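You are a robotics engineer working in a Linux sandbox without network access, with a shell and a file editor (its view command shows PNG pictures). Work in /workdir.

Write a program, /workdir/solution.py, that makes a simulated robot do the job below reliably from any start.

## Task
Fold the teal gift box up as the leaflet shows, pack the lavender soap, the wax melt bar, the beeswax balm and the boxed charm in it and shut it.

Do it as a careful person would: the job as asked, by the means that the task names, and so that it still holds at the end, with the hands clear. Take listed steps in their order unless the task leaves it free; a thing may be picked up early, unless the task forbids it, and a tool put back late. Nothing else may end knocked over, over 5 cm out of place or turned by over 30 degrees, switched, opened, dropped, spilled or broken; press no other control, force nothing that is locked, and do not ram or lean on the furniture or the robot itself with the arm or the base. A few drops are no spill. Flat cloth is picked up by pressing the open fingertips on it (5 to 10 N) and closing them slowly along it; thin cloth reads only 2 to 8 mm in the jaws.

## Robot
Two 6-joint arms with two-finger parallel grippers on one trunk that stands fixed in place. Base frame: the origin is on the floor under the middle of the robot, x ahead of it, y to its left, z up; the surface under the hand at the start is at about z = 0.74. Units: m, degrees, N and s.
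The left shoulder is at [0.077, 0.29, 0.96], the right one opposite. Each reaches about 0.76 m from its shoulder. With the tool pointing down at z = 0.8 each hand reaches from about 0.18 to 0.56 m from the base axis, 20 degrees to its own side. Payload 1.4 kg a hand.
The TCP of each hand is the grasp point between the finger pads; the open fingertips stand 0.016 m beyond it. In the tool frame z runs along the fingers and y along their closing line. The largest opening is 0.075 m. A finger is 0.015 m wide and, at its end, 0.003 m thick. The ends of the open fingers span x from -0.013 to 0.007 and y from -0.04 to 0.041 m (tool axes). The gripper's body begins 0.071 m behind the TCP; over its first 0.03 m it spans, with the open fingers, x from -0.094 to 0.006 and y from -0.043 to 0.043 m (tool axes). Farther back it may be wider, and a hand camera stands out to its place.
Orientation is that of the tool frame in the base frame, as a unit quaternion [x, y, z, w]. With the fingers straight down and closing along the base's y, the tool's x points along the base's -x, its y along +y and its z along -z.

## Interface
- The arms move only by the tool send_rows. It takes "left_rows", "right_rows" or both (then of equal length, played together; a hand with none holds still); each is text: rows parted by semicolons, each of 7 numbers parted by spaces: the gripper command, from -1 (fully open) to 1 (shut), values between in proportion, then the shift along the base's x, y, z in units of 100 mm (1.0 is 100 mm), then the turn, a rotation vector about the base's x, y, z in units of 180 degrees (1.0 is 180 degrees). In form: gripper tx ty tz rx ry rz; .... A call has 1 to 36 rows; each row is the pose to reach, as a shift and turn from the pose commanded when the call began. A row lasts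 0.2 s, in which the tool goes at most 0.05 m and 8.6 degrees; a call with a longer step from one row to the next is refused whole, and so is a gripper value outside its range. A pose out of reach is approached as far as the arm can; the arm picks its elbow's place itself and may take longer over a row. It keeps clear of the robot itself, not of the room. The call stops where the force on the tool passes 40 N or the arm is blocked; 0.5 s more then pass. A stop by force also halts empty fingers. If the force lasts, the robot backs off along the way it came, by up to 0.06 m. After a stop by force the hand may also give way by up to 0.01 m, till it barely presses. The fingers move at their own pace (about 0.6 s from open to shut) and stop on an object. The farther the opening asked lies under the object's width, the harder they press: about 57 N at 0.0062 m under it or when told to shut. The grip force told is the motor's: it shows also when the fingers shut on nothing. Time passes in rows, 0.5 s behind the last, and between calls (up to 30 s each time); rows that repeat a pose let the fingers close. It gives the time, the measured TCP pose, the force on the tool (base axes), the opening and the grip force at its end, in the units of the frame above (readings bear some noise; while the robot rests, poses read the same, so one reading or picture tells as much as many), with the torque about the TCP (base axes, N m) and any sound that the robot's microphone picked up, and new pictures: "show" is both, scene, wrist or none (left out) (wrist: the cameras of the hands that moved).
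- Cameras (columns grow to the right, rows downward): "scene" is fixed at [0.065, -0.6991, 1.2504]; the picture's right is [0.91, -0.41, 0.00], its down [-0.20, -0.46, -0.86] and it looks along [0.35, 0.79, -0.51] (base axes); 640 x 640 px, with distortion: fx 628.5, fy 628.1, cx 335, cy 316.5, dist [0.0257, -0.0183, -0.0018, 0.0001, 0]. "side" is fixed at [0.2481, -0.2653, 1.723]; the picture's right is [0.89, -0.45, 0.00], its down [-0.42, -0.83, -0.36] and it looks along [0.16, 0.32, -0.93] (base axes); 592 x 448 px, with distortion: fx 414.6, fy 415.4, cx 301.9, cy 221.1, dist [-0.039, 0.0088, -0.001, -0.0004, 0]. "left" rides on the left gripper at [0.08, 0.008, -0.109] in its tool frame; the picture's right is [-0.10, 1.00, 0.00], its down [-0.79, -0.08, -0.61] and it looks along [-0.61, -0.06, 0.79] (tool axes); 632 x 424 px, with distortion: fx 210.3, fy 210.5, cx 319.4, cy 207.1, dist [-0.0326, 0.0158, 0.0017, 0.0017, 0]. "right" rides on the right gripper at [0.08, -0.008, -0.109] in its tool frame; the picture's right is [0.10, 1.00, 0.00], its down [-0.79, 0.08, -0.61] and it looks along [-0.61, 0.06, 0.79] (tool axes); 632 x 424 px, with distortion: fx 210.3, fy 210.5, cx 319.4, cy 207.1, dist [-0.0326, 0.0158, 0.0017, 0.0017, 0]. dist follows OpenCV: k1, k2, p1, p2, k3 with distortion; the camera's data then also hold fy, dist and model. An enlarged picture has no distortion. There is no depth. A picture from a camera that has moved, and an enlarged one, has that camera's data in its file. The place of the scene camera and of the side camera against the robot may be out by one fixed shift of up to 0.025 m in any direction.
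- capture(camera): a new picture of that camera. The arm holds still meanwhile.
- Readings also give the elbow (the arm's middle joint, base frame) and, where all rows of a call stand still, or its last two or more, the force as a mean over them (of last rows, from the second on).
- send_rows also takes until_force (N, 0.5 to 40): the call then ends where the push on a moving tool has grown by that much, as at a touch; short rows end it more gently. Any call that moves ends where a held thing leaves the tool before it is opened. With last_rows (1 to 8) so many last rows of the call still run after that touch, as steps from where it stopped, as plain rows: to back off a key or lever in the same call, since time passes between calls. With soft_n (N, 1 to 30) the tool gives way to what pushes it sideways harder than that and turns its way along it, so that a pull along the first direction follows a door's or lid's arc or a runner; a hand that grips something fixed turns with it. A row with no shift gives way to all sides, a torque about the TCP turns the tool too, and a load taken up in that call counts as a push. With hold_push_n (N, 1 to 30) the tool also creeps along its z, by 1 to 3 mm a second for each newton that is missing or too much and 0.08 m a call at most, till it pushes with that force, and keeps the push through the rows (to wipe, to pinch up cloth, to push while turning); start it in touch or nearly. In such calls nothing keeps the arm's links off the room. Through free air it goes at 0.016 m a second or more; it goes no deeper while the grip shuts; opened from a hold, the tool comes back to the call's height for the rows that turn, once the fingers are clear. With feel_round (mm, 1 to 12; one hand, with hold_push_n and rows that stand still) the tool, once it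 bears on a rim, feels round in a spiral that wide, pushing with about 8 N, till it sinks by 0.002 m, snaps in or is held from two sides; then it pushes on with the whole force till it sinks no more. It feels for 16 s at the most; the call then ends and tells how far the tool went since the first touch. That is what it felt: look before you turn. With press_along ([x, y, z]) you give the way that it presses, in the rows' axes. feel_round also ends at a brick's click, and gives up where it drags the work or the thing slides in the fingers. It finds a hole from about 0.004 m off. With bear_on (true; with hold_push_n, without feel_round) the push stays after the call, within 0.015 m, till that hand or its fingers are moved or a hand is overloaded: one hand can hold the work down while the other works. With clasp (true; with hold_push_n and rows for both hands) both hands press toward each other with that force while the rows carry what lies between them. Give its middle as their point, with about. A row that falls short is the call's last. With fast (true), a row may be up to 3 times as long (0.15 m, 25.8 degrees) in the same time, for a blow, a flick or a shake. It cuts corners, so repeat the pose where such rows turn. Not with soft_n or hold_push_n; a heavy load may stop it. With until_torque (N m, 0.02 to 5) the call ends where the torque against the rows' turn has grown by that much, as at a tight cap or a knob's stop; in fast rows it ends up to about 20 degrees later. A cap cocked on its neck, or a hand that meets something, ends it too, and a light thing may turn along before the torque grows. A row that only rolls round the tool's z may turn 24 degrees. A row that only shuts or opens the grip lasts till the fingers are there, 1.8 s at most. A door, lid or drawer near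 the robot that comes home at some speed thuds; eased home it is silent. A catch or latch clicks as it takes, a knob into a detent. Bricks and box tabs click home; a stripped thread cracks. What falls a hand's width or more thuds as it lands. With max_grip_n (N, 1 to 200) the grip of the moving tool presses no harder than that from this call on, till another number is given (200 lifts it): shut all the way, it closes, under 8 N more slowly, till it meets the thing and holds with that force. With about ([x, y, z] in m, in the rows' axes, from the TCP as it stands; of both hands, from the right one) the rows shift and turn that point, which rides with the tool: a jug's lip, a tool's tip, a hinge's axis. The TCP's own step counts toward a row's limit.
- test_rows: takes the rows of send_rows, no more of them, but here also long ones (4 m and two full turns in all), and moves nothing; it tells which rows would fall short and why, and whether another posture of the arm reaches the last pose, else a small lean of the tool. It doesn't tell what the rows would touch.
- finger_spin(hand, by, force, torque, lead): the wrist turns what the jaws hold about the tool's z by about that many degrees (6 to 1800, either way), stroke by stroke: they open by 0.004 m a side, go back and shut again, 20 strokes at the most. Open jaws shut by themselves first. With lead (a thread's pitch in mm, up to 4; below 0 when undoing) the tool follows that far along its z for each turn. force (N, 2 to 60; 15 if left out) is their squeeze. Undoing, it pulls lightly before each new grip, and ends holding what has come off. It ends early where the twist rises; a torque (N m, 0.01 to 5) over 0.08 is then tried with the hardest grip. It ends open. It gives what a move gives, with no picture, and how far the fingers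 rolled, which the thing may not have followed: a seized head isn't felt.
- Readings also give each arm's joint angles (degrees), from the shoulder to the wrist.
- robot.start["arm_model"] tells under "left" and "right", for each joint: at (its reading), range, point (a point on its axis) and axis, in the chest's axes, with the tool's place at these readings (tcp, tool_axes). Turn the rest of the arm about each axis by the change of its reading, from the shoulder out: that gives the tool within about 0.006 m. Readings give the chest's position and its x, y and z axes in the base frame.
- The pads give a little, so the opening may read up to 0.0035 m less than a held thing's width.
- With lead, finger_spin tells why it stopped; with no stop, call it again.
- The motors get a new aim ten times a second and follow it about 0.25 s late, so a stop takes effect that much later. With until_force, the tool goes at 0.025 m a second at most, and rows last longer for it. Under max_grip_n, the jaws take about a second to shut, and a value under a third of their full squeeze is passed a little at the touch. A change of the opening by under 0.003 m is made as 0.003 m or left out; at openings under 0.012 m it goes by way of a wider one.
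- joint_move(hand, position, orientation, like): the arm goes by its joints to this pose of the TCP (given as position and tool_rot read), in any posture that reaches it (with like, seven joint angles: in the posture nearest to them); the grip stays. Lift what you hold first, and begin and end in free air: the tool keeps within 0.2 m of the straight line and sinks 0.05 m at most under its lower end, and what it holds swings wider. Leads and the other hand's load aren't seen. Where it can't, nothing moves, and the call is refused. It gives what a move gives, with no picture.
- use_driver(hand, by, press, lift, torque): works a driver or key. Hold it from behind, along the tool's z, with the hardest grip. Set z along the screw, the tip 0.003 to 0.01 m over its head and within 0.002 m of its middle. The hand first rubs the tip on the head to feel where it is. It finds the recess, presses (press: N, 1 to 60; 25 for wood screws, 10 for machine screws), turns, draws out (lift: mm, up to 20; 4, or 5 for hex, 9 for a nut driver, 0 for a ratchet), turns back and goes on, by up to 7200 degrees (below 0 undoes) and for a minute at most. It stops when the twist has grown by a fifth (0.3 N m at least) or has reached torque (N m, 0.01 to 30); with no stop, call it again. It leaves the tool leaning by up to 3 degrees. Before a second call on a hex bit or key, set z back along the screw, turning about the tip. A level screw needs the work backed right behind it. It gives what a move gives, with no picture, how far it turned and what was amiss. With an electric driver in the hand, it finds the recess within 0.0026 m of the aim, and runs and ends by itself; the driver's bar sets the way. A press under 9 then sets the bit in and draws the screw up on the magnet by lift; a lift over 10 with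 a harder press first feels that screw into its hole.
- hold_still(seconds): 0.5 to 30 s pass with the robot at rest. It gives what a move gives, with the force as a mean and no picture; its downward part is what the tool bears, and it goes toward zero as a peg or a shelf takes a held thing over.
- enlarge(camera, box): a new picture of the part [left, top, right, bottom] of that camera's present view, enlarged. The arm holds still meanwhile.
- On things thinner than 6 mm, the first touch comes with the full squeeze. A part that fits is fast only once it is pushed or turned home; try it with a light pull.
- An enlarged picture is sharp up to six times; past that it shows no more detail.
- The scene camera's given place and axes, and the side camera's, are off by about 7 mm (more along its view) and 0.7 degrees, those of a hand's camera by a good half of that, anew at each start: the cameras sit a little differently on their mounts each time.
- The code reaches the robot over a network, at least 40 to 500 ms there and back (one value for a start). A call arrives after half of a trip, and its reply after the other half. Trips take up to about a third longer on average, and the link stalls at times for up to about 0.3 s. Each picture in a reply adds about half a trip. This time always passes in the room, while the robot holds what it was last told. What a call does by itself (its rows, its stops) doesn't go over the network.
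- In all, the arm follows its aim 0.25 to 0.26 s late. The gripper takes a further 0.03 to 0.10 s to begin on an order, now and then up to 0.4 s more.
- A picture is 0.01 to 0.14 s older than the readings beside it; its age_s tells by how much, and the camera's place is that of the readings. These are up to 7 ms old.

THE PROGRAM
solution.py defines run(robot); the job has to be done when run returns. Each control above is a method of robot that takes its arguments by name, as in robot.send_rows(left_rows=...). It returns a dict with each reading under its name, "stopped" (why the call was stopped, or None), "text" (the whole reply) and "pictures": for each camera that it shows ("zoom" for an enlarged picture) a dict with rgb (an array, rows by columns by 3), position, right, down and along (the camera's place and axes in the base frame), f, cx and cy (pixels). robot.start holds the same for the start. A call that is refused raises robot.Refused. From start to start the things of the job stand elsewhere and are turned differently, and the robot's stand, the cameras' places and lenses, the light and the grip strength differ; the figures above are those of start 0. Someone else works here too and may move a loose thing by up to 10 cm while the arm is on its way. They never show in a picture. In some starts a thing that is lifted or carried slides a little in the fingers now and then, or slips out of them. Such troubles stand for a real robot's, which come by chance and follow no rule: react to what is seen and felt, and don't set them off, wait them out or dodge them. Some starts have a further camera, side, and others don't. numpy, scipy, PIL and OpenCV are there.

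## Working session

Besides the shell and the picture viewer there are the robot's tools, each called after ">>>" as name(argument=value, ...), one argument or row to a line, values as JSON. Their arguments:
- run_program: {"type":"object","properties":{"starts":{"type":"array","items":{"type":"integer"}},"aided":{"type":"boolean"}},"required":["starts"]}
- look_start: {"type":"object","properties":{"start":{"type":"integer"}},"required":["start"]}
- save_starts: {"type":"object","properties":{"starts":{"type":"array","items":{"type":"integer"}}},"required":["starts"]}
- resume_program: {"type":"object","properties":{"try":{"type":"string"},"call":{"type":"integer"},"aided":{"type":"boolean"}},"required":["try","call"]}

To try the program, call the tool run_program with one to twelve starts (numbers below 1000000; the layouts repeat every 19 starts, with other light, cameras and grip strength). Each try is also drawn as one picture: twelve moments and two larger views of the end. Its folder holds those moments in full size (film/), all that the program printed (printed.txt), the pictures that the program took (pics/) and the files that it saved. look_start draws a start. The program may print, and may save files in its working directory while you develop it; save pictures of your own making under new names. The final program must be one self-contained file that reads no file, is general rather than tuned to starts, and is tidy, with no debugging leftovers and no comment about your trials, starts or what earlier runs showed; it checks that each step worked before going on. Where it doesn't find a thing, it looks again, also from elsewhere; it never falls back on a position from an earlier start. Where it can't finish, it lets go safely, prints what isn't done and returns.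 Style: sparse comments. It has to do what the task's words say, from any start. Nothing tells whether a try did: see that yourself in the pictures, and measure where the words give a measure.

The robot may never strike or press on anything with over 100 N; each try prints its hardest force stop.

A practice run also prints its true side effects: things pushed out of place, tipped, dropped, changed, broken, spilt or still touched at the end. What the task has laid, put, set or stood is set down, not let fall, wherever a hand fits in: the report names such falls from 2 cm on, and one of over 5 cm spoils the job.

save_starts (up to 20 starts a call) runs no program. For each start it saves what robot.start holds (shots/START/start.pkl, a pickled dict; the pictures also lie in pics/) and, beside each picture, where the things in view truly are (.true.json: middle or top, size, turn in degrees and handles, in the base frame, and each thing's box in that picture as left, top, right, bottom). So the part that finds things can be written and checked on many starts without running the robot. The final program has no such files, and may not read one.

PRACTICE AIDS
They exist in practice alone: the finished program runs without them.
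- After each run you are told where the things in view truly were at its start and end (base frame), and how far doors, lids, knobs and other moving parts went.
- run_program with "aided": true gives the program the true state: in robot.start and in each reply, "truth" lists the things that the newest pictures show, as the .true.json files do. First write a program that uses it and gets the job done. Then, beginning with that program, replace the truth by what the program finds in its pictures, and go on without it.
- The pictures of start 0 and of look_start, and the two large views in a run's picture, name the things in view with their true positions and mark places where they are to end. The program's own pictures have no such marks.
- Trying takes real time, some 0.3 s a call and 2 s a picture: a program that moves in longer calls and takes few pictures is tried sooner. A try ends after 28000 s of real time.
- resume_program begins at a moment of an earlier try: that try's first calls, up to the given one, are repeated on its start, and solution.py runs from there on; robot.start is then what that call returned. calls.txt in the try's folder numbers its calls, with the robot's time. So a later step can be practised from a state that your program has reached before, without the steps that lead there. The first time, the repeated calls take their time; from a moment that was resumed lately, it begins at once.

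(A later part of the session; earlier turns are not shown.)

```bash
cd /workdir; sed -n 331,624p dev/p7_fold.py
```

```text
    rig.move({hand: [roll.clamp(0.03, 0.07)]}, hold=2)


class Tuck:
    """Shut fingertips swing an ear inward round its upright crease, pushing low down at first."""
    UNTOUCHED = 1,

    def __init__(self, box, name, top, skew, pitch):
        panel = PANELS[name]
        self.recipe = name, top, skew, pitch
        self.flat, self.out = box.way(panel.out), box.way(PANELS[panel.parent].out)
        self.axis = np.cross(self.out, self.flat)
        self.crease = carry(box.pose, panel.crease * [1, 1, 0]) + 0.001 * self.out
        self.top, self.finger, self.radius = top, 0, 0.036
        self.rest = box.angles[name] if box.angles[name] > 5 else SPLAYED
        self.start = self.rest - 45
        self.yaw = heading(turn(self.axis * np.radians(skew)) @ self.flat)
        self.leans = [self.lean(angle, slack, pitch) for angle, slack in ((15, -0.2), (top, 0.4))]
        self.cost = sum(np.linalg.norm(lean) for lean in self.leans) / 150

    def way(self, angle):
        return turn(self.axis * np.radians(angle + 90)) @ self.flat

    def lean(self, angle, slack, pitch):
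        """The least lean at which the tip, not the finger's flank, meets the ear."""
        way = self.way(angle)
        for more in range(0, 60, 4):
            lean = pitch - more * way
            flanks = np.array([(x, y, -1) for x in (0, -0.8) for y in (-0.2, 0.2)]) @ attitude(self.yaw, lean).T
            if (flanks @ way / flanks[:, 2]).max() < slack:
                break
        return lean

    def aim(self, angle, force=0.0, up=0.0):
        s = ramp(angle, [50, self.top - 5], [0, 1])
        point = self.crease + self.way(angle - 90) * ramp(angle, [45, 85], [0.044, 0.036])
        return tip_at(point + Z * (up + ramp(angle, [25, 75], [0.013, 0.028])),
                      attitude(self.yaw, (1 - s) * self.leans[0] + s * self.leans[1]), force=force * self.way(angle))

    def keys(self):
        return [self.aim(self.start, up=0.05), self.aim(self.start), self.aim(50, 2.5), self.aim(80, 2.5),
                self.aim(self.top + 15, 3), self.aim(40, up=0.045)]


def plan_tuck(rig, hand, name, top):
    obstacles, back = rig.obstacles(), toward_shoulder(rig, hand, carry(rig.box.pose, PANELS[name].crease))
    return best([rated(rig, hand, Tuck(rig.box, name, top, skew, pitch * back), obstacles)
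                 for skew in range(-120, 50, 15) for pitch in (-10, 0, 12, 24)], 'fold the ' + name)


def swing_in(rig, hand, tuck, seconds):
    rig.move({hand: tuck.keys()[:2]}, step=0.015)
    rig.move({hand: [tuck.aim(a, ramp(a - tuck.rest, [-8, 22], [0, 2.5])) for a in np.linspace(tuck.start, 80, 9)]},
             step=0.012)
    sweep(rig, hand, tuck, 80, 2, 6)
    rig.call('hold_still', seconds=seconds)
    rig.move({hand: [tuck.aim(a) for a in np.linspace(tuck.top, 40, 5)[1:]] + [tuck.aim(40, up=0.045)]}, step=0.02, hold=2)


class Draw:
    """Shut fingertips, set down on or behind a thing, slide it from the start to the goal."""

    def __init__(self, touch, weight, start, goal, R, cost):
        self.touch, self.weight, self.start, self.goal, self.cost = touch, weight, start, goal, cost
        self.R = start[:3, :3].T @ R

    def aim(self, place, up=0.0, force=(0, 0, 0)):
        return tip_at(carry(place, self.touch) + up * Z, place[:3, :3] @ self.R, force=force)

    def keys(self):
        return [self.aim(self.start, 0.05), self.aim(self.start), self.aim(self.goal), self.aim(self.goal, 0.05)]

    def play(self, rig, hand):
        pull = 0.7 * unit(carry(self.goal, self.touch) - carry(self.start, self.touch)) - Z
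        rig.move({hand: [self.aim(self.start, 0.01)]}, step=0.02)
        rig.settle(hand)
        rig.move({hand: [self.aim(self.start, 0, -self.weight * Z), self.aim(self.start, 0, self.weight * pull),
                         self.aim(self.goal, 0, self.weight * pull), self.aim(self.goal)]}, step=0.01)
        rig.move({hand: [self.aim(self.goal, 0.05)]}, hold=2)


def draws(rig, touch, weight, start, goal, cost, obstacles):
    spot = carry(start, touch)
    for hand, roll in itertools.product(SIDES, (-90, 0, 90)):
        back = toward_shoulder(rig, hand, spot)
        leans = [pitch * X for pitch in (15, 30, 40)] if spot[0] < 0.24 else [pitch * back for pitch in (15, 30, 45, 55, 62)]
        for lean in [0 * X, *leans]:
            R = attitude(heading(-back) + roll, lean)
            yield rated(rig, hand, Draw(touch, weight, start, goal, R, cost + np.linalg.norm(lean) / 400), obstacles)


def blank_draws(rig, x, goal):
    """Ways to drag the flat blank by this point of its middle line, without sending it far across the table."""
    cost = ramp(Box(goal).balls()[:, 0].max(), [0.66, 0.74], [0, 0.6])
    return draws(rig, np.array([MM * x, 0, CARD]), 5, rig.box.pose, goal, cost, rig.obstacles())


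def plan_turn(rig, angle):
    """Dragging one end of the blank aside turns it about the other."""
    return best([plan for end, centre in ((230, -50), (-110, 165)) for plan in
                 blank_draws(rig, end, about(rig.box.at(centre, 0), rz(angle)) @ rig.box.pose)], 'turn the blank')


def slide_blank(rig, plan):
    hand, draw = plan.hand, plan.stroke
    make_way(rig, plan)
    rig.travel(hand, draw.keys()[0], hold=2)
    draw.start = recheck(rig, hand, needed=False) @ draw.start
    draw.play(rig, hand)
    rig.box = Box(draw.goal, rig.box.angles)
    recheck(rig, hand, slack=0.025)


class Haul:
    """A standing side wall serves as the handle by which the box slides over the table."""
    OPENING = 0.03

    def __init__(self, boxes, name, along, finger, lean):
        panel = PANELS[name]
        self.place = panel.crease + along * X + 0.02 * panel.out
        self.boxes, self.name, self.finger, self.lean = boxes, name, finger, lean
        self.cost = np.linalg.norm(lean) / 150 + abs(along - 0.025) * 2

    def aim(self, box, opening=0.0, up=0.0, weight=0.0):
        pose = astride(box.frames(), self.name, self.place, self.finger, self.lean)
        return tool_at(frame(up * Z) @ pose, opening, -weight * Z)

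    def keys(self):
        return [self.aim(self.boxes[0], self.OPENING, 0.05)] + [self.aim(box) for box in self.boxes[::2]] \
            + [self.aim(self.boxes[-1], self.OPENING, 0.05)]


def slide_path(box, pose, share):
    """Places of the box on its way to the pose, kept from swinging out beyond either end."""
    swing = wrap(heading(pose[:3, 0]) - heading(box.pose[:3, 0]))
    limit = max(box.balls()[:, 0].max(), Box(pose, box.angles).balls()[:, 0].max())
    boxes = []
    for s in np.linspace(0, share, 2 * int(abs(swing * share) / 25) + 3):
        here = frame(box.pose[:3, 3] + s * (pose[:3, 3] - box.pose[:3, 3]), rz(s * swing) @ box.pose[:3, :3])
        here[0, 3] -= max(0, Box(here, box.angles).balls()[:, 0].max() - limit)
        boxes.append(Box(here, box.angles))
    return boxes


def plan_haul(rig, box, pose, hands=SIDES):
    walls = [f'{side} side' for side in SIDES if box.angles[f'{side} side'] > 55]
    places, plans = (0.025, -0.01) if box.angles['back wall'] < 10 else (-0.03,), []
    tall = box.balls()[box.balls()[:, 2] > TABLE + 0.055]
    for share in (1, 0.7, 0.4):
        boxes = slide_path(box, pose, share)
        for hand, name, along, finger, lean in itertools.product(hands, walls, places, (-1, 1), (0, 15, 30)):
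            haul = Haul(boxes, name, along, finger, lean * toward_shoulder(rig, hand, box.pose[:3, 3]))
            haul.cost += (1 - share) * 0.4 + 0.3 * (share < 1)
            plan = rated(rig, hand, haul, np.empty((0, 4)))
            if plan.hand:
                room = apart(np.vstack(plan.balls[:2]), tall)
                plans.append(plan._replace(score=min(plan.score, 0.4 + room / 0.025 - haul.cost)))
    return best(plans, 'move the box')


def take_wall(rig, hand, haul, squeeze=25):
    rig.travel(hand, haul.aim(rig.box, haul.OPENING, 0.05), hold=2)
    recheck(rig, hand, needed=False)
    rig.move({hand: [haul.aim(rig.box, haul.OPENING, 0.05), haul.aim(rig.box, haul.OPENING)]}, step=0.02)
    rig.grip(hand, 0.0, squeeze)
    rig.say('  grip', rig.arms[hand].opening)
    if rig.arms[hand].opening < 0.0008:
        raise Trouble('the fingers have missed the card')


def leave_wall(rig, hand, haul):
    rig.grip(hand, haul.OPENING)
    rig.move({hand: [haul.aim(rig.box, haul.OPENING, 0.05)]}, step=0.02, hold=2)
    rig.disturb(0.01)


def drag(rig, hand, haul):
    rig.travel(other(hand), rest_aim(other(hand)))
    take_wall(rig, hand, haul)
    rig.move({hand: [haul.aim(box) for box in haul.boxes[1:]]}, step=0.02, hold=2)
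    rig.box = haul.boxes[-1]
    leave_wall(rig, hand, haul)
    recheck(rig, hand, slack=0.01)


class Swing(Fold):
    """The inner finger leads the back wall up and the lid over; in the end the outer one backs the wall."""
    ALONG = 0,
    AJAR = 160

    def __init__(self, box, *recipe):
        super().__init__(box, *recipe)
        self.creased = box.angles['lid'] > 30
        self.first = np.clip(box.slope() - 8, 10, 130)

    def posture(self, angle):
        """The wall's angle, and the inner finger's distance from the lid's crease, lean and opening."""
        if self.creased:
            # Pushed far out, a creased lid would come down before the wall is up, with its wings on the ears.
            return (ramp(angle, [self.first, 140], [self.start - 7, 90]), ramp(angle, [140, 146, 180], [0.019, 0.069, 0.066]),
                    ramp(angle, [140, 146, self.AJAR], [47, 39, 25]), ramp(angle, [140, 146], [0.028, OPEN]))
        return (ramp(angle, [0, 100, 110], [0, 88, 90]),
                ramp(angle, [115, 142, 156, self.AJAR, 180], [0.125, 0.06, 0.06, 0.069, 0.066]),
                ramp(angle, [60, 120], [40, 25]), ramp(angle, [115, 140], [0, OPEN]))

    def lead(self, angle, force=0.0, back=0.0, brace=0.0):
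        """The angle is the lid's, from the table."""
        wall, radius, lean, opening = self.posture(angle)
        point = self.crease + 0.045 * self.radial(wall) + radius * self.radial(angle) - (back + 0.002) * self.way(angle)
        return tip_at(point, self.attitude(lean), opening, -self.finger, force * self.way(angle) - brace * self.out)

    def before(self, angle):
        aim = self.lead(angle, back=0.012)
        return aim._replace(pose=frame(0.04 * self.out) @ aim.pose)

    def keys(self):
        return [self.before(self.first)] + [self.lead(angle, 2) for angle in np.linspace(self.first, self.top, 6)]


def plan_swing(rig, top, hands=SIDES):
    return plan_fold(rig, Swing, 'back wall', top, hands, rig.box.bent({'back wall': 0, 'lid': 0}))


def lead_lid(rig, hand, swing, top, hold=0):
    rig.travel(hand, swing.before(swing.first))
    rig.grip(hand, rig.arms[hand].width)
    rig.move({hand: [swing.lead(swing.first, back=0.01)] + [swing.lead(a, 1) for a in np.linspace(swing.first, top, 9)]},
             step=0.02, hold=hold)


class Nudge(Fold):
    """Shut fingertips, coming from the front, bend the flap of the nearly shut lid in over the front wall."""
    ALONG = 0,

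    def __init__(self, box, *recipe):
        super().__init__(box, *recipe)
        self.box = box

    def guard(self, inward, up, weight=0.0, opening=0.01):
        """Fingertips astride the wall's outer corner."""
        return tip_at(self.crease - inward * self.out + (up - CARD / 2) * Z, self.attitude(35), opening, -self.finger,
                      -weight * (Z + 0.15 * self.out))

    def flush(self, up, weight=0.0):
        """One fingertip over the wall and one over the lid, so that the lid is pressed no further than level."""
        return tip_at(self.crease - 0.004 * self.out + (0.0465 + up) * Z, self.attitude(0), 0.015, self.finger,
                      -weight * Z)

    def aim(self, bend, lid=Swing.AJAR, force=0.0, back=0.0):
        flap = self.box.bent({'back wall': 90, 'lid': lid - 90, 'lid flap': bend}).frames()['lid flap']
        point = carry(flap, PANELS['lid flap'].crease + [0.027, 0, -0.004])
        return tip_at(point + back * self.out, self.attitude(30), force=force * flap[:3, 2])

    def keys(self):
        return [self.aim(55, back=0.035), self.aim(55), self.aim(self.top, force=4), self.flush(0, 8)]


def lid_angle(rig, hand, expected, flap):
    rig.box = rig.box.bent(SHUT | {'lid': expected - SHUT['back wall'], 'lid flap': flap})
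    recheck(rig, hand, {'lid': range(58, 90, 2), 'lid flap': range(int(flap) - 16, int(flap) + 17, 4)}, needed=False)
    return rig.box.slope()


def tuck_flap(rig, front, nudge, back, swing):
    """The hands press toward each other until the span between them shows the flap bent past the wall."""
    trim = np.clip(swing.AJAR - lid_angle(rig, front, swing.AJAR, rig.box.angles['lid flap']), 0, 7)
    span = (tip_of(nudge.aim(nudge.top)) - swing.crease) @ nudge.out + 0.002
    for bend, force in ((55, 0), (70, 1.5), (85, 3), (100, 4.5)):
        rig.move({front: [nudge.aim(bend, force=force)], back: [swing.lead(swing.AJAR + trim, 2, brace=force)]}, step=0.008)
    for _ in range(6):
        rig.move({front: [nudge.aim(nudge.top, force=force)], back: [swing.lead(swing.AJAR + trim, 2, brace=force)]},
                 step=0.005, hold=2)
        short = (rig.tip(front) - rig.tip(back, swing.finger)) @ nudge.out - span
        rig.say('  nudged', force, short * 1000)
        if abs(short) > 0.025:
            raise Trouble('the flap is not between the hands')
        if short < 0.0005:
            break
        force += min(2, 250 * short + 0.3)
    # The front finger must not get far ahead of the lid, or the flap's edge jams on it.
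    seen = swing.AJAR
    for weight in (3, 3.5, 5, 6.5, 8, 10):
        goal = min(seen + 4.5, 168)
        rig.move({front: [nudge.aim(nudge.top, min(goal, 167), force)], back: [swing.lead(goal + trim, weight, brace=force)]},
                 step=0.005, hold=2)
        seen = lid_angle(rig, front, goal, 106)
        rig.say('  lowered', weight, round(seen, 1))
        if seen > 166.5:
            break
    else:
        raise Trouble('the lid does not go down')
    rig.note('tucked')
    rig.move({front: [nudge.aim(100, 167), nudge.aim(90, 165, back=0.02)],
              back: [swing.lead(168 + trim, 2.5, brace=1)] * 2}, step=0.005)
```

```bash
cd /workdir; cat dev/p9_job.py
```

```text
# Places of the box: with the lid away from the robot, the same but nearer, and with the lid to its right.
LENGTHWISE = frame([0.375, 0, TABLE])
NEARER = frame([0.335, 0, TABLE])
CROSSWISE = frame([0.38, 0.025, TABLE], rz(-90))
RAISED, ANY = range(0, 120, 3), range(-60, 120, 3)


def survey(rig):
    """Finds the blank, and learns each arm's errors by looking at it from several postures."""
    for hand in SIDES:
        rig.travel(hand, post(hand, 0.31, 0.14, 0.95))
    rig.trim_cameras()
    rig.find_box()
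    for hand in SIDES:
        rig.look(rig.view(hand))
    rig.move({hand: [rest_aim(hand)] for hand in SIDES})
    for hand, sign in SIGN.items():
        flip, seen = np.array([1, sign, 1]), 0
        middle = np.clip(rig.box.at(40, 0) * flip, [0.36, 0, 0], [0.43, 0.1, 1])
        for shift, yaw, lean in (([-0.03, 0.12, 0.08], 0, [0, 40, 0]), ([0.1, 0.06, 0.1], -20, [-25, 0, 0]),
                                 ([-0.02, 0.03, 0.1], -70, [0, 0, 0]), ([0, 0.1, 0.1], 50, [0, 0, 0])):
            aim = tool_at(frame((middle + shift) * flip, attitude(yaw * sign, lean * flip)))
            if rig.joints(hand, [aim]):
                rig.travel(hand, aim, hold=3)
                seen += rig.look(rig.view(hand)) is not None
        rig.travel(hand, rest_aim(hand))
        rig.say('surveyed', hand, seen, (rig.arms[hand].mount - rig.arms[hand].told_mount)[:3, 3] * 1000, rig.arms[hand].shift * 1000)
        if seen < 2:
            raise Trouble(f'the {hand} hand does not see the box')


def centred(box):
    return frame([0.375 if box.way(X)[0] > -0.2 else 0.41, 0, TABLE], box.pose[:3, :3])


def clear_table(rig):
    """Sets aside the items that lie where the box is to be folded and turned."""
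    search(rig, ITEMS)
    places = rig.box.pose, centred(rig.box), LENGTHWISE, NEARER, CROSSWISE
    boxes = [box for start, goal in zip(places, places[1:]) for box in slide_path(Box(start), goal, 1)]
    for name in ITEMS:
        for _ in range(5):
            if clearance(rig, name, rig.things[name][:3, 3], boxes) > 0.07:
                break
            shift_item(rig, name, boxes, False)


def ready_blank(rig):
    """Slides the flat blank to the middle and turns it roughly lengthwise, either way round."""
    for _ in range(10):
        skew, goal = heading(rig.box.way(X)), centred(rig.box)
        if np.linalg.norm(gap(rig.box.pose, goal)[:3]) > 0.045:
            plan = best(blank_draws(rig, 55, goal), 'slide the blank')
        elif 32 < abs(skew) < 145:
            plan = plan_turn(rig, np.clip(15 * np.sign(skew) - skew, -40, 40))
        else:
            return
        rig.say('slide', plan.hand, round(plan.score, 2), plan.stroke.touch, gap(rig.box.pose, plan.stroke.goal))
        slide_blank(rig, plan)
        rig.say('  missed by', gap(rig.box.pose, plan.stroke.goal) * [1000, 1000, 0, 0, 0, 57])
    raise Trouble('the blank does not slide into place')


def bring(rig, goal, slack=0.015):
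    for _ in range(6):
        miss = gap(rig.box.pose, goal)
        if np.linalg.norm(miss[:3]) < slack and abs(miss[5]) < 5.3 * slack:
            return
        plan = plan_haul(rig, rig.box, goal)
        rig.say('haul', plan.hand, plan.stroke.name, round(plan.score, 2))
        drag(rig, plan.hand, plan.stroke)
    raise Trouble('the box does not slide into place')


def aimed(rig, work, unsure=None):
    recheck(rig, work.hand, unsure)
    return type(work.stroke)(rig.box, *work.stroke.recipe)


def begin(rig, work, pin):
    """Pins the card, and fits the stroke to where the working hand then sees it."""
    press(rig, pin)
    rig.travel(work.hand, work.stroke.keys()[0], hold=2)
    return aimed(rig, work)


def confirm(rig, hand, name, least, angles=RAISED):
    recheck(rig, hand, {name: angles})
    if rig.box.angles[name] < least:
        raise Trouble(f'the {name} has not stayed folded')


def pry_up(rig, name, spots):
    work, pin = plan_pinned(rig, Pry, name, 28, spots)
    rig.plans('pry ' + name, work, pin)
    lift_edge(rig, work.hand, begin(rig, work, pin))
    rig.box = rig.box.bent({name: 12})
    confirm(rig, work.hand, name, 6, range(0, 30, 2))
    let_up(rig, pin)


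def fold_flat(rig, name, top, spots, seconds, follow=None):
    """Overfolds a panel that lies on the table, so that it stays up; the spots to hold go from near to far."""
    if rig.box.angles[name] < 14:
        pry_up(rig, name, spots[2:])
    work, pin = plan_pinned(rig, Flip, name, top, spots[:3])
    rig.plans(name, work, pin)
    turn_over(rig, work.hand, begin(rig, work, pin), seconds)
    rig.box = rig.box.bent({name: SET * top} | (follow or {}))
    let_up(rig, pin)
    confirm(rig, work.hand, name, top / 2)


def fold_side(rig, side):
    if rig.box.angles[f'{side} side'] < 78:
        spots = [(x, -SIGN[side] * y) for x, y in ((0, 25), (0, 45), (0, 55), (-45, 55), (105, 65))]
        fold_flat(rig, f'{side} side', 156, spots, 8, {f'{side} {end} ear': SPLAYED for end in ('front', 'back')})


def ease(rig, side):
    try:
        return min(plan_fold(rig, kind, f'{side} side', top).score for kind, top in ((Pry, 28), (Flip, 156)))
    except Trouble:
        return -9


def fold_sides(rig):
    """The side that is easier to reach goes up first, and is the handle to turn the box by."""
    if all(rig.box.angles[f'{side} side'] < 70 for side in SIDES):
        ready_blank(rig)
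        fold_side(rig, max(SIDES, key=lambda side: ease(rig, side) + rig.box.angles[f'{side} side'] / 10))
    bring(rig, LENGTHWISE)
    for side in SIDES:
        fold_side(rig, side)


def fold_ear(rig, side, end, top, least):
    name = f'{side} {end} ear'
    for _ in range(3):
        bring(rig, LENGTHWISE)
        work = plan_tuck(rig, side, name, top + ramp(least - rig.box.angles[name], [0, 15, 30], [6, 16, 0]))
        spots = [rig.box.at(25 if end == 'front' else -25, -SIGN[side] * 35, 3), rig.box.at(150, -SIGN[side] * 40, 3)]
        pin = plan_pin(rig, work, spots, 14)
        rig.plans(name, work, pin)
        swing_in(rig, side, begin(rig, work, pin), 3)
        rig.box = rig.box.bent({name: 0.72 * top})
        let_up(rig, pin)
        recheck(rig, side, {name: ANY})
        if rig.box.angles[name] >= least:
            return
    raise Trouble(f'the {name} has not stayed folded')


def fold_ears(rig):
    """A back ear that sticks out blocks the back wall; a front ear that points inward blocks the inner wall."""
    for side, (end, top, least) in itertools.product(SIDES, (('back', 125, 80), ('front', 105, 68))):
        if rig.box.angles[f'{side} {end} ear'] < least:
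            fold_ear(rig, side, end, top, least)


def fold_wings(rig):
    for side in SIDES:
        if rig.box.angles[f'{side} lid wing'] < 84:
            bring(rig, NEARER)
            spots = [(x, -SIGN[side] * y) for x, y in ((195, 5), (195, 20), (195, 35), (195, 68), (130, 68))]
            fold_flat(rig, f'{side} lid wing', 168, spots, 4)


def crease_front(rig):
    """One hand lifts the box by a side wall, so that the other can get under the front and bend it up."""
    work = plan_fold(rig, Roll, 'front wall', 90)
    hand, holder = work.hand, other(work.hand)
    haul = plan_haul(rig, rig.box, rig.box.pose, [holder]).stroke
    rig.travel(hand, rest_aim(hand))
    take_wall(rig, holder, haul)
    rig.travel(hand, work.stroke.keys()[0], hold=2)
    roll = aimed(rig, work)
    roll.crease += 0.055 * rig.box.way(PANELS[haul.name].out)
    rig.move({hand: [roll.place(-0.115, 0.02, 40), roll.place(-0.115, 0.008, 40)]}, step=0.02)
    rig.move({holder: [haul.aim(rig.box, up=0.03)]}, step=0.015)
    rig.move({hand: [roll.place(-0.087, 0.008, 40)]}, step=0.01)
    rig.move({holder: [haul.aim(rig.box), haul.aim(rig.box, weight=6)]}, step=0.015)
    rig.move({hand: [roll.lead(angle) for angle in range(10, 61, 10)]}, step=0.01, hold=10)
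    rig.move({hand: [roll.lead(30), roll.place(-0.115, 0.03, 40), roll.keys()[0]]})
    rig.box = rig.box.bent({'front wall': 22})
    leave_wall(rig, holder, haul)
    confirm(rig, hand, 'front wall', 12, range(0, 60, 2))


def fold_front(rig):
    if rig.box.angles['front wall'] < 76:
        rig.clicks = 0
    if rig.clicks < 2:
        bring(rig, CROSSWISE)
        if rig.box.angles['front wall'] < 12:
            crease_front(rig)
        work, pin = plan_pinned(rig, Roll, 'front wall', 90, [(30, y) for y in (0, 40, -40)])
        rig.plans('front', work, pin)
        roll = begin(rig, work, pin)
        roll_over(rig, work.hand, roll)
        rig.box = rig.box.bent(LOCKED)
        rig.move({pin.hand: [pin.stroke.aim(0, 13)]})
        click_home(rig, work.hand, roll)
        let_up(rig, pin)
        confirm(rig, work.hand, 'front wall', 76, range(30, 93, 3))
    rig.box = rig.box.bent(LOCKED)


def fold_flap(rig):
    if rig.box.angles['lid flap'] < 50:
        bring(rig, CROSSWISE)
        fold_flat(rig, 'lid flap', 105, [(195, 0), (180, 30), (180, -30), (30, 0), (0, 0)], 3)


def raise_back(rig):
    """Lifts the lid by a wing until the back crease takes a set, then leads the back wall upright."""
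    if rig.box.angles['back wall'] > 32:
        return
    bring(rig, CROSSWISE)
    boxes = [rig.box.bent({'back wall': angle, 'lid': 0.12 * angle}) for angle in np.linspace(0, 48, 7)]
    work = plan_swing(rig, 102)
    hand = work.hand
    lift = best([rated(rig, hand, Haul(boxes, f'{side} lid wing', 0.025, finger, lean * rig.box.way(X)), np.empty((0, 4)))
                 for side in SIDES for finger in (-1, 1) for lean in (0, 10, 20)], 'lift the lid')
    both = lift._replace(balls=np.r_[lift.balls, work.balls], ordered=np.r_[lift.ordered, work.ordered])
    pin = plan_pin(rig, both, [rig.box.at(x, 0, 3) for x in (0, -20)], 14)
    rig.plans('back', work, pin)
    press(rig, pin)
    if rig.box.angles['back wall'] < 8:
        take_wall(rig, hand, lift.stroke, 10)
        rig.move({hand: [lift.stroke.aim(box) for box in boxes[1:]]}, step=0.02, hold=12)
        rig.move({hand: [lift.stroke.aim(box) for box in boxes[5:1:-1]]}, step=0.02)
        rig.box = rig.box.bent(boxes[2].angles)
        leave_wall(rig, hand, lift.stroke)
    swing = Swing(rig.box, *work.stroke.recipe)
    lead_lid(rig, hand, swing, swing.top, hold=10)
    rig.move({hand: [swing.lead(angle) for angle in (85, 70, 55, 40)] + [swing.before(40)]}, step=0.02)
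    rig.box = rig.box.bent({'back wall': 43, 'lid': 1})
    rig.travel(hand, rest_aim(hand))
    let_up(rig, pin)
    confirm(rig, pin.hand, 'back wall', 32, range(0, 90, 2))


def pack(rig):
    """An item that has slipped into the box is taken once more and set in its place, if the fingers fit round it."""
    for name in ITEMS:
        for _ in range(6):
            if in_box(rig, name) and (name in rig.seated or not plan_packing(rig, name)):
                break
            shift_item(rig, name, [rig.box], True)
    search(rig, ITEMS, [('left', over_box(rig))])
    if not all(in_box(rig, name) for name in ITEMS):
        raise Trouble('not everything lies in the box')


def lower_lid(rig, work):
    """One hand holds the box by its front while the other brings the lid over; together they tuck the flap in."""
    front, back = work.hand, other(work.hand)
    rig.travel(back, rest_aim(back))
    rig.travel(front, work.stroke.guard(0, 0.08), hold=2)
    nudge = aimed(rig, work)
    rig.move({front: [nudge.guard(0.003, 0.056)]}, step=0.015)
    rig.settle(front)
    rig.move({front: [nudge.guard(0.004, 0.048), nudge.guard(0.005, 0.048, 9)]}, step=0.005, hold=2)
    swing = plan_swing(rig, 180, [back]).stroke
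    rig.say('shut', front, work.score, nudge.recipe, swing.recipe)
    lead_lid(rig, back, swing, 115)
    rig.box = rig.box.bent({'back wall': 50, 'lid': 30})
    rig.move({back: [swing.lead(angle, 1.5) for angle in (125, 135, 140, 143, 146)]}, step=0.012)
    rig.move({front: [nudge.guard(*place, opening=0.016) for place in ((0.005, 0.05), (0, 0.058), (-0.035, 0.06))]},
             step=0.015)
    rig.move({front: [nudge.keys()[0]]}, step=0.015)
    rig.move({back: [swing.lead(angle, 2) for angle in (151, 156, swing.AJAR)]}, step=0.008, hold=2)
    tuck_flap(rig, front, nudge, back, swing)
    rig.box = rig.box.bent(SHUT)
    rig.move({front: [nudge.guard(-0.02, 0.1), nudge.flush(0.05)]}, step=0.02)
    rig.settle(front)
    rig.move({front: [nudge.flush(0), nudge.flush(0, 9)], back: [swing.lead(178, brace=1.5)] * 2}, step=0.006, hold=8)
    rig.move({front: [nudge.flush(0), nudge.flush(0.06)], back: [swing.lead(178), swing.lead(178, back=0.06)]}, step=0.015)


def press_lid(rig, work):
    """For a lid whose flap is already in."""
    make_way(rig, work)
    rig.travel(work.hand, work.stroke.flush(0.05), hold=2)
    rig.settle(work.hand)
    rig.move({work.hand: [work.stroke.flush(0), work.stroke.flush(0, 9)]}, step=0.006, hold=8)
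    rig.move({work.hand: [work.stroke.flush(0), work.stroke.flush(0.06)]}, step=0.015)


def shut_lid(rig):
    if rig.box.slope() < 165:
        bring(rig, CROSSWISE, 0.028)
        lower_lid(rig, plan_fold(rig, Nudge, 'front wall', 108))
    else:
        press_lid(rig, plan_fold(rig, Nudge, 'front wall', 108))
    for hand in SIDES:
        rig.travel(hand, rest_aim(hand), hold=10)
    study(rig, LID)
    if rig.box.slope() < 173.5:
        raise Trouble('the lid has sprung open')


def let_go(rig):
    """Opens the fingers, draws each hand back the way it points and takes it to its place of rest."""
    for hand, arm in sorted(rig.arms.items(), key=lambda entry: -entry[1].push[2]):
        with suppress(Trouble):
            if arm.adrift:
                rig.resync(hand)
            if arm.opening > arm.width + MM:
                rig.grip(hand, min(arm.opening + 0.015, OPEN))
            if rig.tip(hand)[2] < TABLE + 0.12:
                rig.rise(hand, 0.07, along_fingers=True)
    for hand in SIDES * 2:
        with suppress(Trouble):
            rig.travel(hand, rest_aim(hand))
            rig.resync(hand)


def roughed_out(views, box, folds):
    """The place of the box and the angles of these folds, as far as its silhouettes tell them."""
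    for _ in range(2):
        for name in folds:
            linked = {fold: [box.angles[fold], *folds[fold][::3]] for fold in (PANELS[name].parent, name) if fold in folds}
            box = likeliest(views, box, linked, outline_merit)
        box = locate(views, box, 0.16, 40)
    return box


def study(rig, folds):
    """Looks at the box from afar and then from nearer, to find it again and the angles of these folds."""
    views = []
    for hand, place in itertools.product(SIDES, ((0.27, 0.18, 1.0, 0, 35), (0.42, 0.3, 0.89, -60, 50))):
        go_over(rig, hand, post(hand, *place, opening=0))
        views.append(rig.view(hand))
    rig.box = roughed_out(views, rig.box, folds)
    rig.disturb(0.02)
    fits = [rig.look(view, folds) for view in views]
    for hand in SIDES:
        aim = post(hand, 0.35, 0.08, 0.91, -30, 25, 0)
        if any(fits) and any(rig.room(hand, q, 0, rig.obstacles()) > 0.04 for q in rig.joints(hand, [aim]) or ()):
            go_over(rig, hand, aim)
            fits.append(rig.look(rig.view(hand), folds))
        rig.travel(hand, rest_aim(hand))
    views = [fit.view for fit in fits if fit]
    if not views:
        raise Trouble('the box is lost from sight')
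    for name, angles in [*folds.items()] * 2:
        rig.box = likeliest(views, rig.box, {name: [rig.box.angles[name], *angles]})
    for view in views:
        rig.look(view)
    rig.say('studied', len(views), ' '.join('%s=%.0f/%.0f' % (short(k), rig.box.angles[k], rig.truth.get(k, {}).get('now', -99)) for k in folds))


def both(name, angles):
    return {f'{side} {name}': angles for side in SIDES}


LID = {'back wall': range(0, 96, 3), 'lid': range(0, 102, 3), 'lid flap': range(-21, 105, 3)}
# What each step is called, and the folds that it may have changed if it breaks off.
STEPS = (('find the blank', survey, {}),
         ('make room', clear_table, {}),
         ('fold the sides', fold_sides, both('side', RAISED) | both('front ear', (0, -20, SPLAYED))
          | both('back ear', (0, -20, SPLAYED))),
         ('fold the ears', fold_ears, both('front ear', ANY) | both('back ear', ANY)),
         ('fold the wings', fold_wings, both('lid wing', RAISED)),
         ('lock the front', fold_front, dict.fromkeys(('front wall', 'wall top', 'inner wall'), range(0, 105, 3))),
         ('fold the flap', fold_flap, {'lid flap': RAISED}),
         ('raise the back', raise_back, LID),
         ('pack the items', pack, {}),
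         ('shut the lid', shut_lid, LID))


def persist(rig, action, folds, tries=8):
    """Tries a step until it has worked; after each mishap the hands let go and look afresh."""
    for attempt in range(tries):
        rig.whim = attempt > 1
        try:
            if attempt and rig.box:
                study(rig, folds)
            action(rig)
            return True
        except Trouble as trouble:
            print(f'Mishap: {trouble}')
            rig.note('mishap')
            let_go(rig)
    return False


def run(robot):
    rig = Watcher(robot)
    for number, (_, action, folds) in enumerate(STEPS):
        if not persist(rig, action, folds):
            print('Not done:', ', '.join(step[0] for step in STEPS[number:]))
            return
```

```bash
cd /workdir; cat dev/p8_items.py; cat dev/x_dev.py
```

```text
# Colours are logs of red and blue over green, less those of the table.
WHITE = -0.11, 0.27


def hues(view):
    """The picture's colours, with the card made to look like the table."""
    rgb = cv2.GaussianBlur(view.rgb, (0, 0), 0.6)
    ratios = np.log((rgb[..., ::2] + 12) / (rgb[..., 1:2] + 12))
    wood = (ratios[..., 0] > 0.03) & (ratios[..., 1] < -0.12)
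    if wood.mean() < 0.02:
        return np.zeros_like(ratios)
    plain = cv2.erode(np.float32(view.teal < 0.07), np.ones((3, 3)))
    return (ratios - np.median(ratios[wood], 0)) * plain[..., None]


class Item:
    """A block or tin with a white label; its frame is at the middle of its underside, x along its length."""

    def __init__(self, size, corner, label, colour, slot):
        self.size, self.corner, self.label = MM * np.array(size), MM * corner, MM * np.array(label)
        self.colour, self.slot = np.array(colour), slot
        self.core = self.size[:2] / 2 - self.corner
        self.round = 2 * corner == size[0]

    def offsets(self, points):
        """For each point, its distance beyond the outline and the way out."""
        out = points - np.clip(points, -self.core, self.core)
        return np.linalg.norm(out, axis=1, keepdims=True) - self.corner, unit(out)

    def outline(self):
        bearings = np.radians(np.arange(5, 360, 10))
        far = np.c_[np.cos(bearings), np.sin(bearings)] * self.size[:2] * 0.72
        beyond, out = self.offsets(far)
        return far - beyond * out, out

    def seen(self, view, colours, poses, points, out):
        """The colours at points of the top; those beyond a side that faces the camera are taken on the ground."""
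        eyes = np.einsum('nji,nj->ni', poses[:, :3, :3], view.pose[:3, 3] - poses[:, :3, 3])
        heights = self.size[2] * (((eyes[:, None, :2] - points) * out).sum(2) <= 0)
        local = np.dstack([np.broadcast_to(points, (len(poses), *points.shape)), heights])
        return view.sample(colours, view.project(local @ poses[:, :3, :3].transpose(0, 2, 1) + poses[:, None, :3, 3]))

    def likeness(self, view, colours, poses, pitch):
        """The correlation of the picture with the item's pattern, at each pose."""
        spans = [np.arange(pitch / 2, half + 0.011, pitch) for half in self.size[:2] / 2]
        points = np.array(list(itertools.product(*(np.r_[-span, span] for span in spans))))
        beyond, out = self.offsets(points)
        on_label = (np.abs(points) < self.label / 2).all(1, keepdims=True)
        expected = np.where(on_label, WHITE, self.colour) * (beyond < 0)
        seen = self.seen(view, colours, poses, points, out * (beyond > 0))
        expected, seen = expected - expected.mean(0), seen - seen.mean(1, keepdims=True)
        power = (expected ** 2).sum()
        return (seen * expected).sum((1, 2)) / np.sqrt(power * np.maximum((seen ** 2).sum((1, 2)), 0.25 * power))

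    def proof(self, view, colours, pose):
        """The likeness, provided that the border differs from the label in the right way."""
        points, out = self.outline()
        score = self.likeness(view, colours, pose[None], 0.002)[0]
        image = np.log(view.rgb[..., 0] + 12) if self.round else colours
        border, label = (self.seen(view, image, pose[None], ring, 0 * out)[0] for ring in (points - 0.0025 * out, points / 2))
        if self.round:
            paler = np.percentile(label, 70) - np.percentile(border, 30)
            return (score - 0.12) * (paler > 0.17 or score > 0.86)
        tint, wanted = border.mean(0) - label.mean(0), self.colour - WHITE
        return score * (abs(heading(tint) - heading(wanted)) < 18 and tint @ wanted > 0.3 * wanted @ wanted)

    def refined(self, view, colours, pose):
        for step in (3, 3, 2, 2, 1, 1, 0.5):
            moves = np.array([frame(MM * step * np.array([x, y, 0]), rz(2.5 * step * angle)) for x in (-1, 0, 1)
                              for y in (-1, 0, 1) for angle in ([0] if self.round else (-1, 0, 1))])
            pose = pose @ moves[self.likeness(view, colours, pose @ moves, 0.002).argmax()]
        return pose

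    def seek(self, view, centre, span):
        """The proof and the pose of the best match within span of the centre, in that frame's plane."""
        colours, steps = hues(view), np.arange(-span, span + MM, 0.007)
        spots = np.array([(x, y, self.size[2]) for x in steps for y in steps])
        tops = carry(centre, spots)
        pale = view.sample(colours, view.project(tops).reshape(len(steps), -1, 2))[..., 1].ravel() > 0.08
        spots = spots[pale & (np.abs(tops[:, 0] - 0.47) < 0.32) & view.shows(tops)] * [1, 1, 0]
        if not len(spots):
            return 0.0, centre
        poses = np.array([centre @ np.array([frame(spot, rz(angle)) for spot in spots])
                          for angle in ([0] if self.round else range(-80, 90, 20))])
        scores = np.array([self.likeness(view, colours, row, 0.005) for row in poses])
        found = []
        while not found or len(found) < 6 and scores.max() > 0.4:
            turned, k = np.unravel_index(scores.argmax(), scores.shape)
            scores[:, np.linalg.norm(spots - spots[k], axis=1) < 0.025] = -1
            pose = self.refined(view, colours, poses[turned, k])
            found.append((self.proof(view, colours, pose), pose))
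        return max(found, key=lambda match: match[0])


ITEMS = {'lavender soap': Item((64, 44, 18), 4, (41, 38), (0.14, 0.57), (27, -36)),
         'wax melt bar': Item((70, 36, 17), 2, (53, 30), (0.38, -0.46), (-30, 34)),
         'boxed charm': Item((54, 36, 16), 2, (46, 30), (0.3, 0.36), (-30, -42)),
         'beeswax balm': Item((47, 47, 18), 23.5, (33, 30), WHITE, (27, 38))}
VANTAGES = [(x, y, pitch) for y in (0.27, 0.08, 0.42) for x, pitch in ((0.31, -8), (0.43, 12), (0.52, 28))]


def in_box(rig, name):
    outline = np.pad(ITEMS[name].outline()[0], ((0, 0), (0, 1)))
    x, y, _ = carry(invert(rig.box.pose) @ rig.things[name], outline).T
    return max(-x.min() - 0.061, x.max() - 0.074, np.abs(y).max() - 0.08) < 0.007 * (name in rig.seated)


def sight(rig, name, view, span):
    """Seeks an item round its last place. Among the others in the box it stands out less than on the table."""
    last = rig.things.get(name)
    searches = [(frame([0.45, 0, TABLE]) if span > 0.3 else last, span, 0.6)]
    if last is not None and in_box(rig, name):
        searches.append((last, 0.014, 0.3))
    for centre, reach, least in searches:
        proof, pose = ITEMS[name].seek(view, centre, reach)
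        rig.say('  sight', name, round(proof, 2), pose)
        if proof > least:
            on_base = PANELS['base'].covers(carry(invert(rig.box.pose), pose[None, :3, 3]))[0]
            rig.things[name] = frame([*pose[:2, 3], TABLE + CARD * on_base], pose[:3, :3])
            return True
    return False


def over_box(rig):
    return tool_at(frame(rig.box.at(-10, 0, 150) + 0.03 * X, DOWN @ ry(15)))


def search(rig, names, first=()):
    """Looks over the table from one place after another until it has seen these items."""
    missing = set(names)
    places = [(hand, tool_at(frame([x, y * SIGN[hand], 0.96], DOWN @ ry(-pitch))))
              for x, y, pitch in VANTAGES for hand in SIDES]
    for hand, aim in [*first, *places]:
        if missing and rig.joints(hand, [aim]):
            go_over(rig, hand, aim)
            view = rig.view(hand)
            missing = {name for name in missing if not sight(rig, name, view, 0.58)}
    if missing:
        raise Trouble(f'the {min(missing)} is not seen')


class Carry:
    """Takes an item by its long sides from the start to the goal."""
    UNTOUCHED = 1,

    def __init__(self, item, start, goal, pitch, cost):
        R, self.item = DOWN @ ry(-pitch), item
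        self.hold = frame([-R[0] @ [-0.002, 0, 0.008], 0, 0.0045 - R[2] @ fingertip(R, 0, 0)], R)
        self.width, self.start, self.goal, self.cost = item.size[1], start, goal, cost + abs(pitch - 12) / 120
        self.lift = 0.06 if max(start[2, 3], goal[2, 3]) > TABLE + MM else 0.04

    def aim(self, place, up=0.0, slack=None):
        return tool_at(frame(up * Z) @ place @ self.hold, 0.0 if slack is None else self.width + slack)

    def slack(self, place):
        return 0.01 if place[2, 3] > TABLE + MM else 0.027

    def keys(self):
        return [self.aim(place, up, self.slack(place)) for place in (self.start, self.goal) for up in (0.065, 0)]

    def holds(self, arm):
        return abs(arm.opening - self.width) < 0.005

    def set_down(self, rig, hand, place):
        rig.move({hand: [self.aim(place, self.lift), self.aim(place, 0.022)]}, step=0.015)
        rig.settle(hand)
        rig.move({hand: [self.aim(place, 0.0005)]}, step=0.008, hold=2)
        rig.grip(hand, self.width + self.slack(place))
        rig.move({hand: [self.aim(place, 0.065, self.slack(place))]}, step=0.02, hold=2)

    def play(self, rig, hand):
        arm, slack = rig.arms[hand], self.slack(self.start)
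        rig.move({hand: [self.aim(self.start, up, slack) for up in (0.065, 0.024)]}, step=0.02)
        rig.settle(hand)
        rig.move({hand: [self.aim(self.start, 0, slack)]}, step=0.012, hold=1)
        rig.grip(hand, 0.0, 12)
        rig.say('  gripped', arm.opening)
        if not self.holds(arm):
            raise Trouble('the fingers have missed an item')
        try:
            rig.move({hand: [self.aim(self.start, self.lift)]}, step=0.02)
            rig.travel(hand, self.aim(self.goal, self.lift), hold=2)
            self.trim(rig, hand)
            self.set_down(rig, hand, self.goal)
        except Trouble:
            if self.holds(arm) and arm.width == 0:
                rig.rise(hand, max(0.005, self.aim(self.goal, self.lift).pose[2, 3] - arm.pose()[2, 3]))
                rig.travel(hand, self.aim(self.start, self.lift))
                self.set_down(rig, hand, self.start)
            raise

    def trim(self, rig, hand):
        """Allows for where the item sits in the fingers and, over the box, for where that is."""
        view, arm = rig.view(hand), rig.arms[hand]
        if self.goal[2, 3] > TABLE + MM:
            before = rig.box.pose
            rig.disturb(0.003)
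            rig.look(view)
            self.goal = rig.box.pose @ invert(before) @ self.goal
            view.pose = arm.pose() @ arm.mount
        slides = np.array([frame(MM * along * X) for along in range(-16, 17)])
        scores = self.item.likeness(view, hues(view), arm.pose() @ invert(self.hold) @ slides, 0.002)
        rig.say('  held', round(scores.max(), 2), scores.argmax() - 16)
        if scores.max() > 0.4:
            self.hold = invert(slides[scores.argmax()]) @ self.hold


def clearance(rig, name, point, boxes):
    """How far a point is from these places of the box, and from the other items."""
    card = np.vstack([box.balls()[:, :2] for box in boxes])
    covered = any(np.isfinite(card_depth(box.frames(), point + Z, point[None])) for box in boxes)
    others = [np.linalg.norm(pose[:2, 3] - point[:2]) - 0.025 for thing, pose in rig.things.items() if thing != name]
    return 0.0 if covered else min([np.linalg.norm(card - point[:2], axis=1).min(), *others])


def plan_carry(rig, name, goals, pitches):
    """The goals are pairs of a place and its cost."""
    item, obstacles = ITEMS[name], rig.obstacles(without=name)
    starts = [rig.things[name] @ frame(R=rz(angle)) for angle in range(0, 360, 20 if item.round else 180)]
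    return max((rated(rig, hand, Carry(item, start, goal, pitch, cost + abs(gap(start, goal)[5]) / 10), obstacles)
                for hand in SIDES for start in starts for goal, cost in goals for pitch in pitches),
               key=lambda plan: plan.score)


def item_draws(rig, name):
    """For an item that lies too far or too near to be gripped: a push from behind it, or a drag by its top."""
    start, plans = rig.things[name], []
    shoulders = [arm.points[0][:2] for arm in rig.arms.values()]
    for bearing, length in itertools.product(range(0, 360, 20), (0.07, 0.11)):
        goal, way = frame(rz(bearing) @ X * length) @ start, start[:3, :3].T @ rz(bearing) @ X
        room = min(clearance(rig, name, point, [rig.box]) for point in np.linspace(start[:3, 3], goal[:3, 3], 5)[1:])
        awkward = min(abs(np.linalg.norm(goal[:2, 3] - shoulder) - 0.38) for shoulder in shoulders)
        if room > 0.04 and goal[0, 3] > min(0.3, start[0, 3] + 0.02) and abs(goal[1, 3]) < 0.52:
            behind = 0.007 * Z - way * (0.012 + (ITEMS[name].outline()[0] @ way[:2]).max())
            for touch, weight, cost in ((behind, 1, 0), (ITEMS[name].size * Z, 4, 0.3)):
                plans += draws(rig, touch, weight, start, goal, awkward + cost, rig.obstacles(without=name))
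    return plans


def plan_packing(rig, name):
    slot = frame(rig.box.at(*ITEMS[name].slot, CARD / MM), rz(wrap(heading(rig.box.way(Y)), 180)))
    plan = plan_carry(rig, name, [(slot, 0)], (12, 20))
    return plan if plan.score > 0.1 else None


def plan_aside(rig, name, boxes):
    """The best way to get an item clear of these places of the box, or else to where it can be gripped."""
    goals = []
    for sign in SIGN.values():
        spots = [np.array([x, sign * y, TABLE]) for x in np.arange(0.33, 0.54, 0.05) for y in np.arange(0.32, 0.53, 0.05)]
        costs = [ramp(clearance(rig, name, spot, boxes), [0.05, 0.09, 0.12], [3, 0.15, 0]) + abs(spot[1]) / 2 - 0.2
                 for spot in spots]
        goals += [(frame(spots[k]), costs[k]) for k in np.argsort(costs)[:2]]
    plan = plan_carry(rig, name, goals, (-20, -10, 0, 12, 22, 32, 42))
    return plan if plan.score > 0.2 else best([plan, *item_draws(rig, name)], 'reach the ' + name)


def shift_item(rig, name, boxes, packing):
    """Makes one move with the item, unless a last look from just above shows it somewhere else."""
    plan, before = packing and plan_packing(rig, name) or plan_aside(rig, name, boxes), rig.things[name]
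    hand, stroke = plan.hand, plan.stroke
    rig.say('shift', name, hand, type(stroke).__name__, round(plan.score, 2), stroke.goal[:3, 3])
    make_way(rig, plan)
    rig.travel(hand, stroke.keys()[0], hold=2)
    if sight(rig, name, rig.view(hand), 0.12):
        moved = gap(before, rig.things[name])
        if np.linalg.norm(moved[:2]) > 0.02 or abs(moved[5]) > 0.25:
            return
        stroke.start = rig.things[name] @ invert(before) @ stroke.start
        if in_box(rig, name):
            rig.seated.add(name)
        stroke.play(rig, hand)
        rig.things[name] = stroke.goal
        if in_box(rig, name):
            rig.seated.add(name)
        if sight(rig, name, rig.view(hand), 0.12):
            return
    search(rig, [name], [(hand, over_box(rig))] * packing)

import pickle, time
np.set_printoptions(suppress=True, linewidth=200, precision=2)
class Dev(Watcher):
    told={}; quiet=loud=False; clicks=0
    def __init__(s,robot):
        s.cams=list(robot.start['pictures']); s.calls=0; s.log=[]; s.truth={}; s.time=0; s.views={h:[] for h in SIDES}; super().__init__(robot); s.take(robot.start)
    def take(s,r):
        if r.get('pictures'):
            for t in r.get('truth',[]): s.truth[t['name'].replace('teal gift box ','')]=t|{'call':s.calls}
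    def note_call(s,name,r):
        s.calls+=1; s.time=r.get('time',s.time); s.take(r)
        s.log.append(dict(call=s.calls,name=name,r=r|{'pictures':{k:p|{'rgb':cv2.imencode('.jpg',p['rgb'],[cv2.IMWRITE_JPEG_QUALITY,90 if k in SIDES else 70])[1]} for k,p in r.get('pictures',{}).items()}},q={h:a.q.copy() for h,a in s.arms.items()},order={h:a.order.copy() for h,a in s.arms.items()},pose={h:a.pose() for h,a in s.arms.items()},mount={h:a.mount for h,a in s.arms.items()}))
        extra=[(k+': '+str(v))[:200] for k,v in r.items() if not (k in('stopped','text','time','pictures','truth') or k.startswith(('left_','right_','chest')) or 'joints allow' in k or k=='taken' or 'of its own' in k or k==r['stopped'] or k=='stops so far')]
        if r['stopped'] or extra: print('!',s.calls,(r['stopped'] or '')[:90],extra if not r['stopped'] else '')
    def checkpoint(s,name):
        pickle.dump(s.__dict__|dict(robot=None,log=[],looks=[],box=(s.box.pose,s.box.angles),arms={h:a.__dict__ for h,a in s.arms.items()}),open(name+'.pkl','wb'))
        print('checkpoint',name,'call',s.calls,'t',s.time)
    @classmethod
    def resume(c,robot,path):
        s=c.__new__(c); s.__dict__.update(pickle.load(open('/workdir/runs/'+path,'rb'))); s.robot=robot; s.box=Box(*s.box)
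        for h,d in list(s.arms.items()): s.arms[h]=Arm.__new__(Arm); s.arms[h].balked=[]; s.arms[h].__dict__.update(d)
        return s
    @classmethod
    def at(c,robot,run,call):
        k=next(k for k in pickle.load(open(f'/workdir/runs/{run}/looks.pkl','rb')) if k['call']==call)
        s=c.__new__(c); s.__dict__.update(robot=robot,calls=call,log=[],truth=k['truth'],time=0,clutter={},box=Box(*k['box']),covariance=k['cov'],arms={})
        s.__dict__.update(k.get('more',{}))
        for h,d in k['arms'].items(): s.arms[h]=Arm.__new__(Arm); s.arms[h].balked=[]; s.arms[h].__dict__.update(d)
        return s
    def save(s): pickle.dump(s.log,open('log.pkl','wb')); pickle.dump(getattr(s,'looks',[]),open('looks.pkl','wb'))
    def true_box(s):
        b=s.truth['teal gift box']; return Box(frame([*b['centre'][:2],TABLE],rz(b['yaw']+90)),{k:t['now'] for k,t in s.truth.items() if 'now' in t})
    def note(s,*what,cam='side'):
        s.call('capture',camera=cam if cam in s.cams else 'scene'); b=s.truth['teal gift box']
        print(s.calls,*what,b['centre'],b['yaw'],b['tilt'],' '.join(short(k)+'=%d'%s.truth[k]['now'] for k in NAMES[1:] if k in s.truth and s.truth[k]['call']==s.calls and abs(s.truth[k]['now']-s.told.get(k,0))>1.5 and not s.told.update({k:s.truth[k]['now']})))
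    def say(s,*w):
        if w[0]=='  sight':
            t=s.truth.get(w[1])
            if w[2]>0.3: print(s.calls,*w[:3],t and t['call']==s.calls and np.r_[(w[3][:2,3]-t['centre'][:2])*1000,wrap(heading(w[3][:3,0])-t['yaw'],180)].round())
            return
        if 'sweep' not in w[0] or s.loud: print(s.calls,*w)
    def plans(s,name,work,pin): print(name,work.hand,round(work.score,2),work.stroke.recipe[2:],'pin',round(pin.score,2),round(pin.stroke.weight),(carry(invert(s.box.pose),pin.stroke.spot)*1000).round()[:2],pin.stroke.R[:,2])
    def look(s,view,unsure=None):
        hand=view.arm.side; s.looks=getattr(s,'looks',[])
        s.looks.append(dict(call=s.calls,hand=hand,unsure=unsure,box=(s.box.pose,s.box.angles),cov=s.covariance.copy(),arms={h:copy.deepcopy(a.__dict__) for h,a in s.arms.items()},truth=copy.deepcopy(s.truth),more=dict(things=dict(s.things),cams=s.cams)))
        fit=super().look(view,unsure); t=s.truth.get('teal gift box'); e=''
        if not fit: print(s.calls,' look',hand[0],'FAILED'); return fit
        if t and t['call']==s.calls: e=np.r_[(s.box.pose[:2,3]-t['centre'][:2])*1000,wrap(heading(s.box.pose[:3,0])-90-t['yaw'])].round().astype(int)
        tr=lambda k:'/%.0f'%s.truth[k]['now'] if k in s.truth and s.truth[k]['call']==s.calls else ''
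        bad=[k for k in NAMES[1:] if k in (unsure or {}) or tr(k) and abs(s.truth[k]['now']-s.box.angles[k])>6]
        if s.quiet: return fit
        f=support(fit.view,expected_marks(fit.view,s.box))
        print(s.calls,' look',hand[0],'%d/%d'%(f.sum(),len(f)),e,' '.join('%s=%.0f%s'%(short(k),s.box.angles[k],tr(k)) for k in bad))
        return fit
short=lambda k:''.join(w[0] for w in k.split())+k[-1]
def run_steps(g,first=0,last=99,audit=False,tries=8):
    import sys,traceback
    sys.stdout=open('out.txt','w',buffering=1) if type(g.robot).__name__!='Fake' else sys.stdout
    try:
        for _,step,folds in STEPS[first:last]:
            if not persist(g,step,folds,tries): print('GAVE UP',step.__name__); break
            g.checkpoint(step.__name__)
            if audit and folds and step is not shut_lid:
                keep=g.box.angles; g.box=g.box.bent({k:0 for k in folds}) if step is not raise_back else g.box; g.quiet=True
                try: study(g,folds)
                except Trouble as t: print('AUDIT',t); let_go(g)
                g.box=g.box.bent(keep); g.quiet=False
        if step is shut_lid: g.call('hold_still',seconds=20)
        g.told.clear(); g.note('end',cam='scene')
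    except Exception: traceback.print_exc(file=sys.stdout); raise
    finally: g.save(); sys.stdout=sys.__stdout__
def rejoin(robot,path,call):
    g=Dev.resume(robot,path); g.calls=call; g.call('hold_still',seconds=0.5)
    for h,a in g.arms.items(): a.slacken(); a.width=a.opening; g.resync(h)
    return g
def pick(robot,batch,name):
    import glob
    ps=glob.glob(f'/workdir/runs/{batch}_start*/{name}.pkl')
    mine=robot.start.get('time')
    p=min(ps,key=lambda p:abs(pickle.load(open(p,'rb'))['time']-mine))
    return Dev.resume(robot,p[len('/workdir/runs/'):])
```

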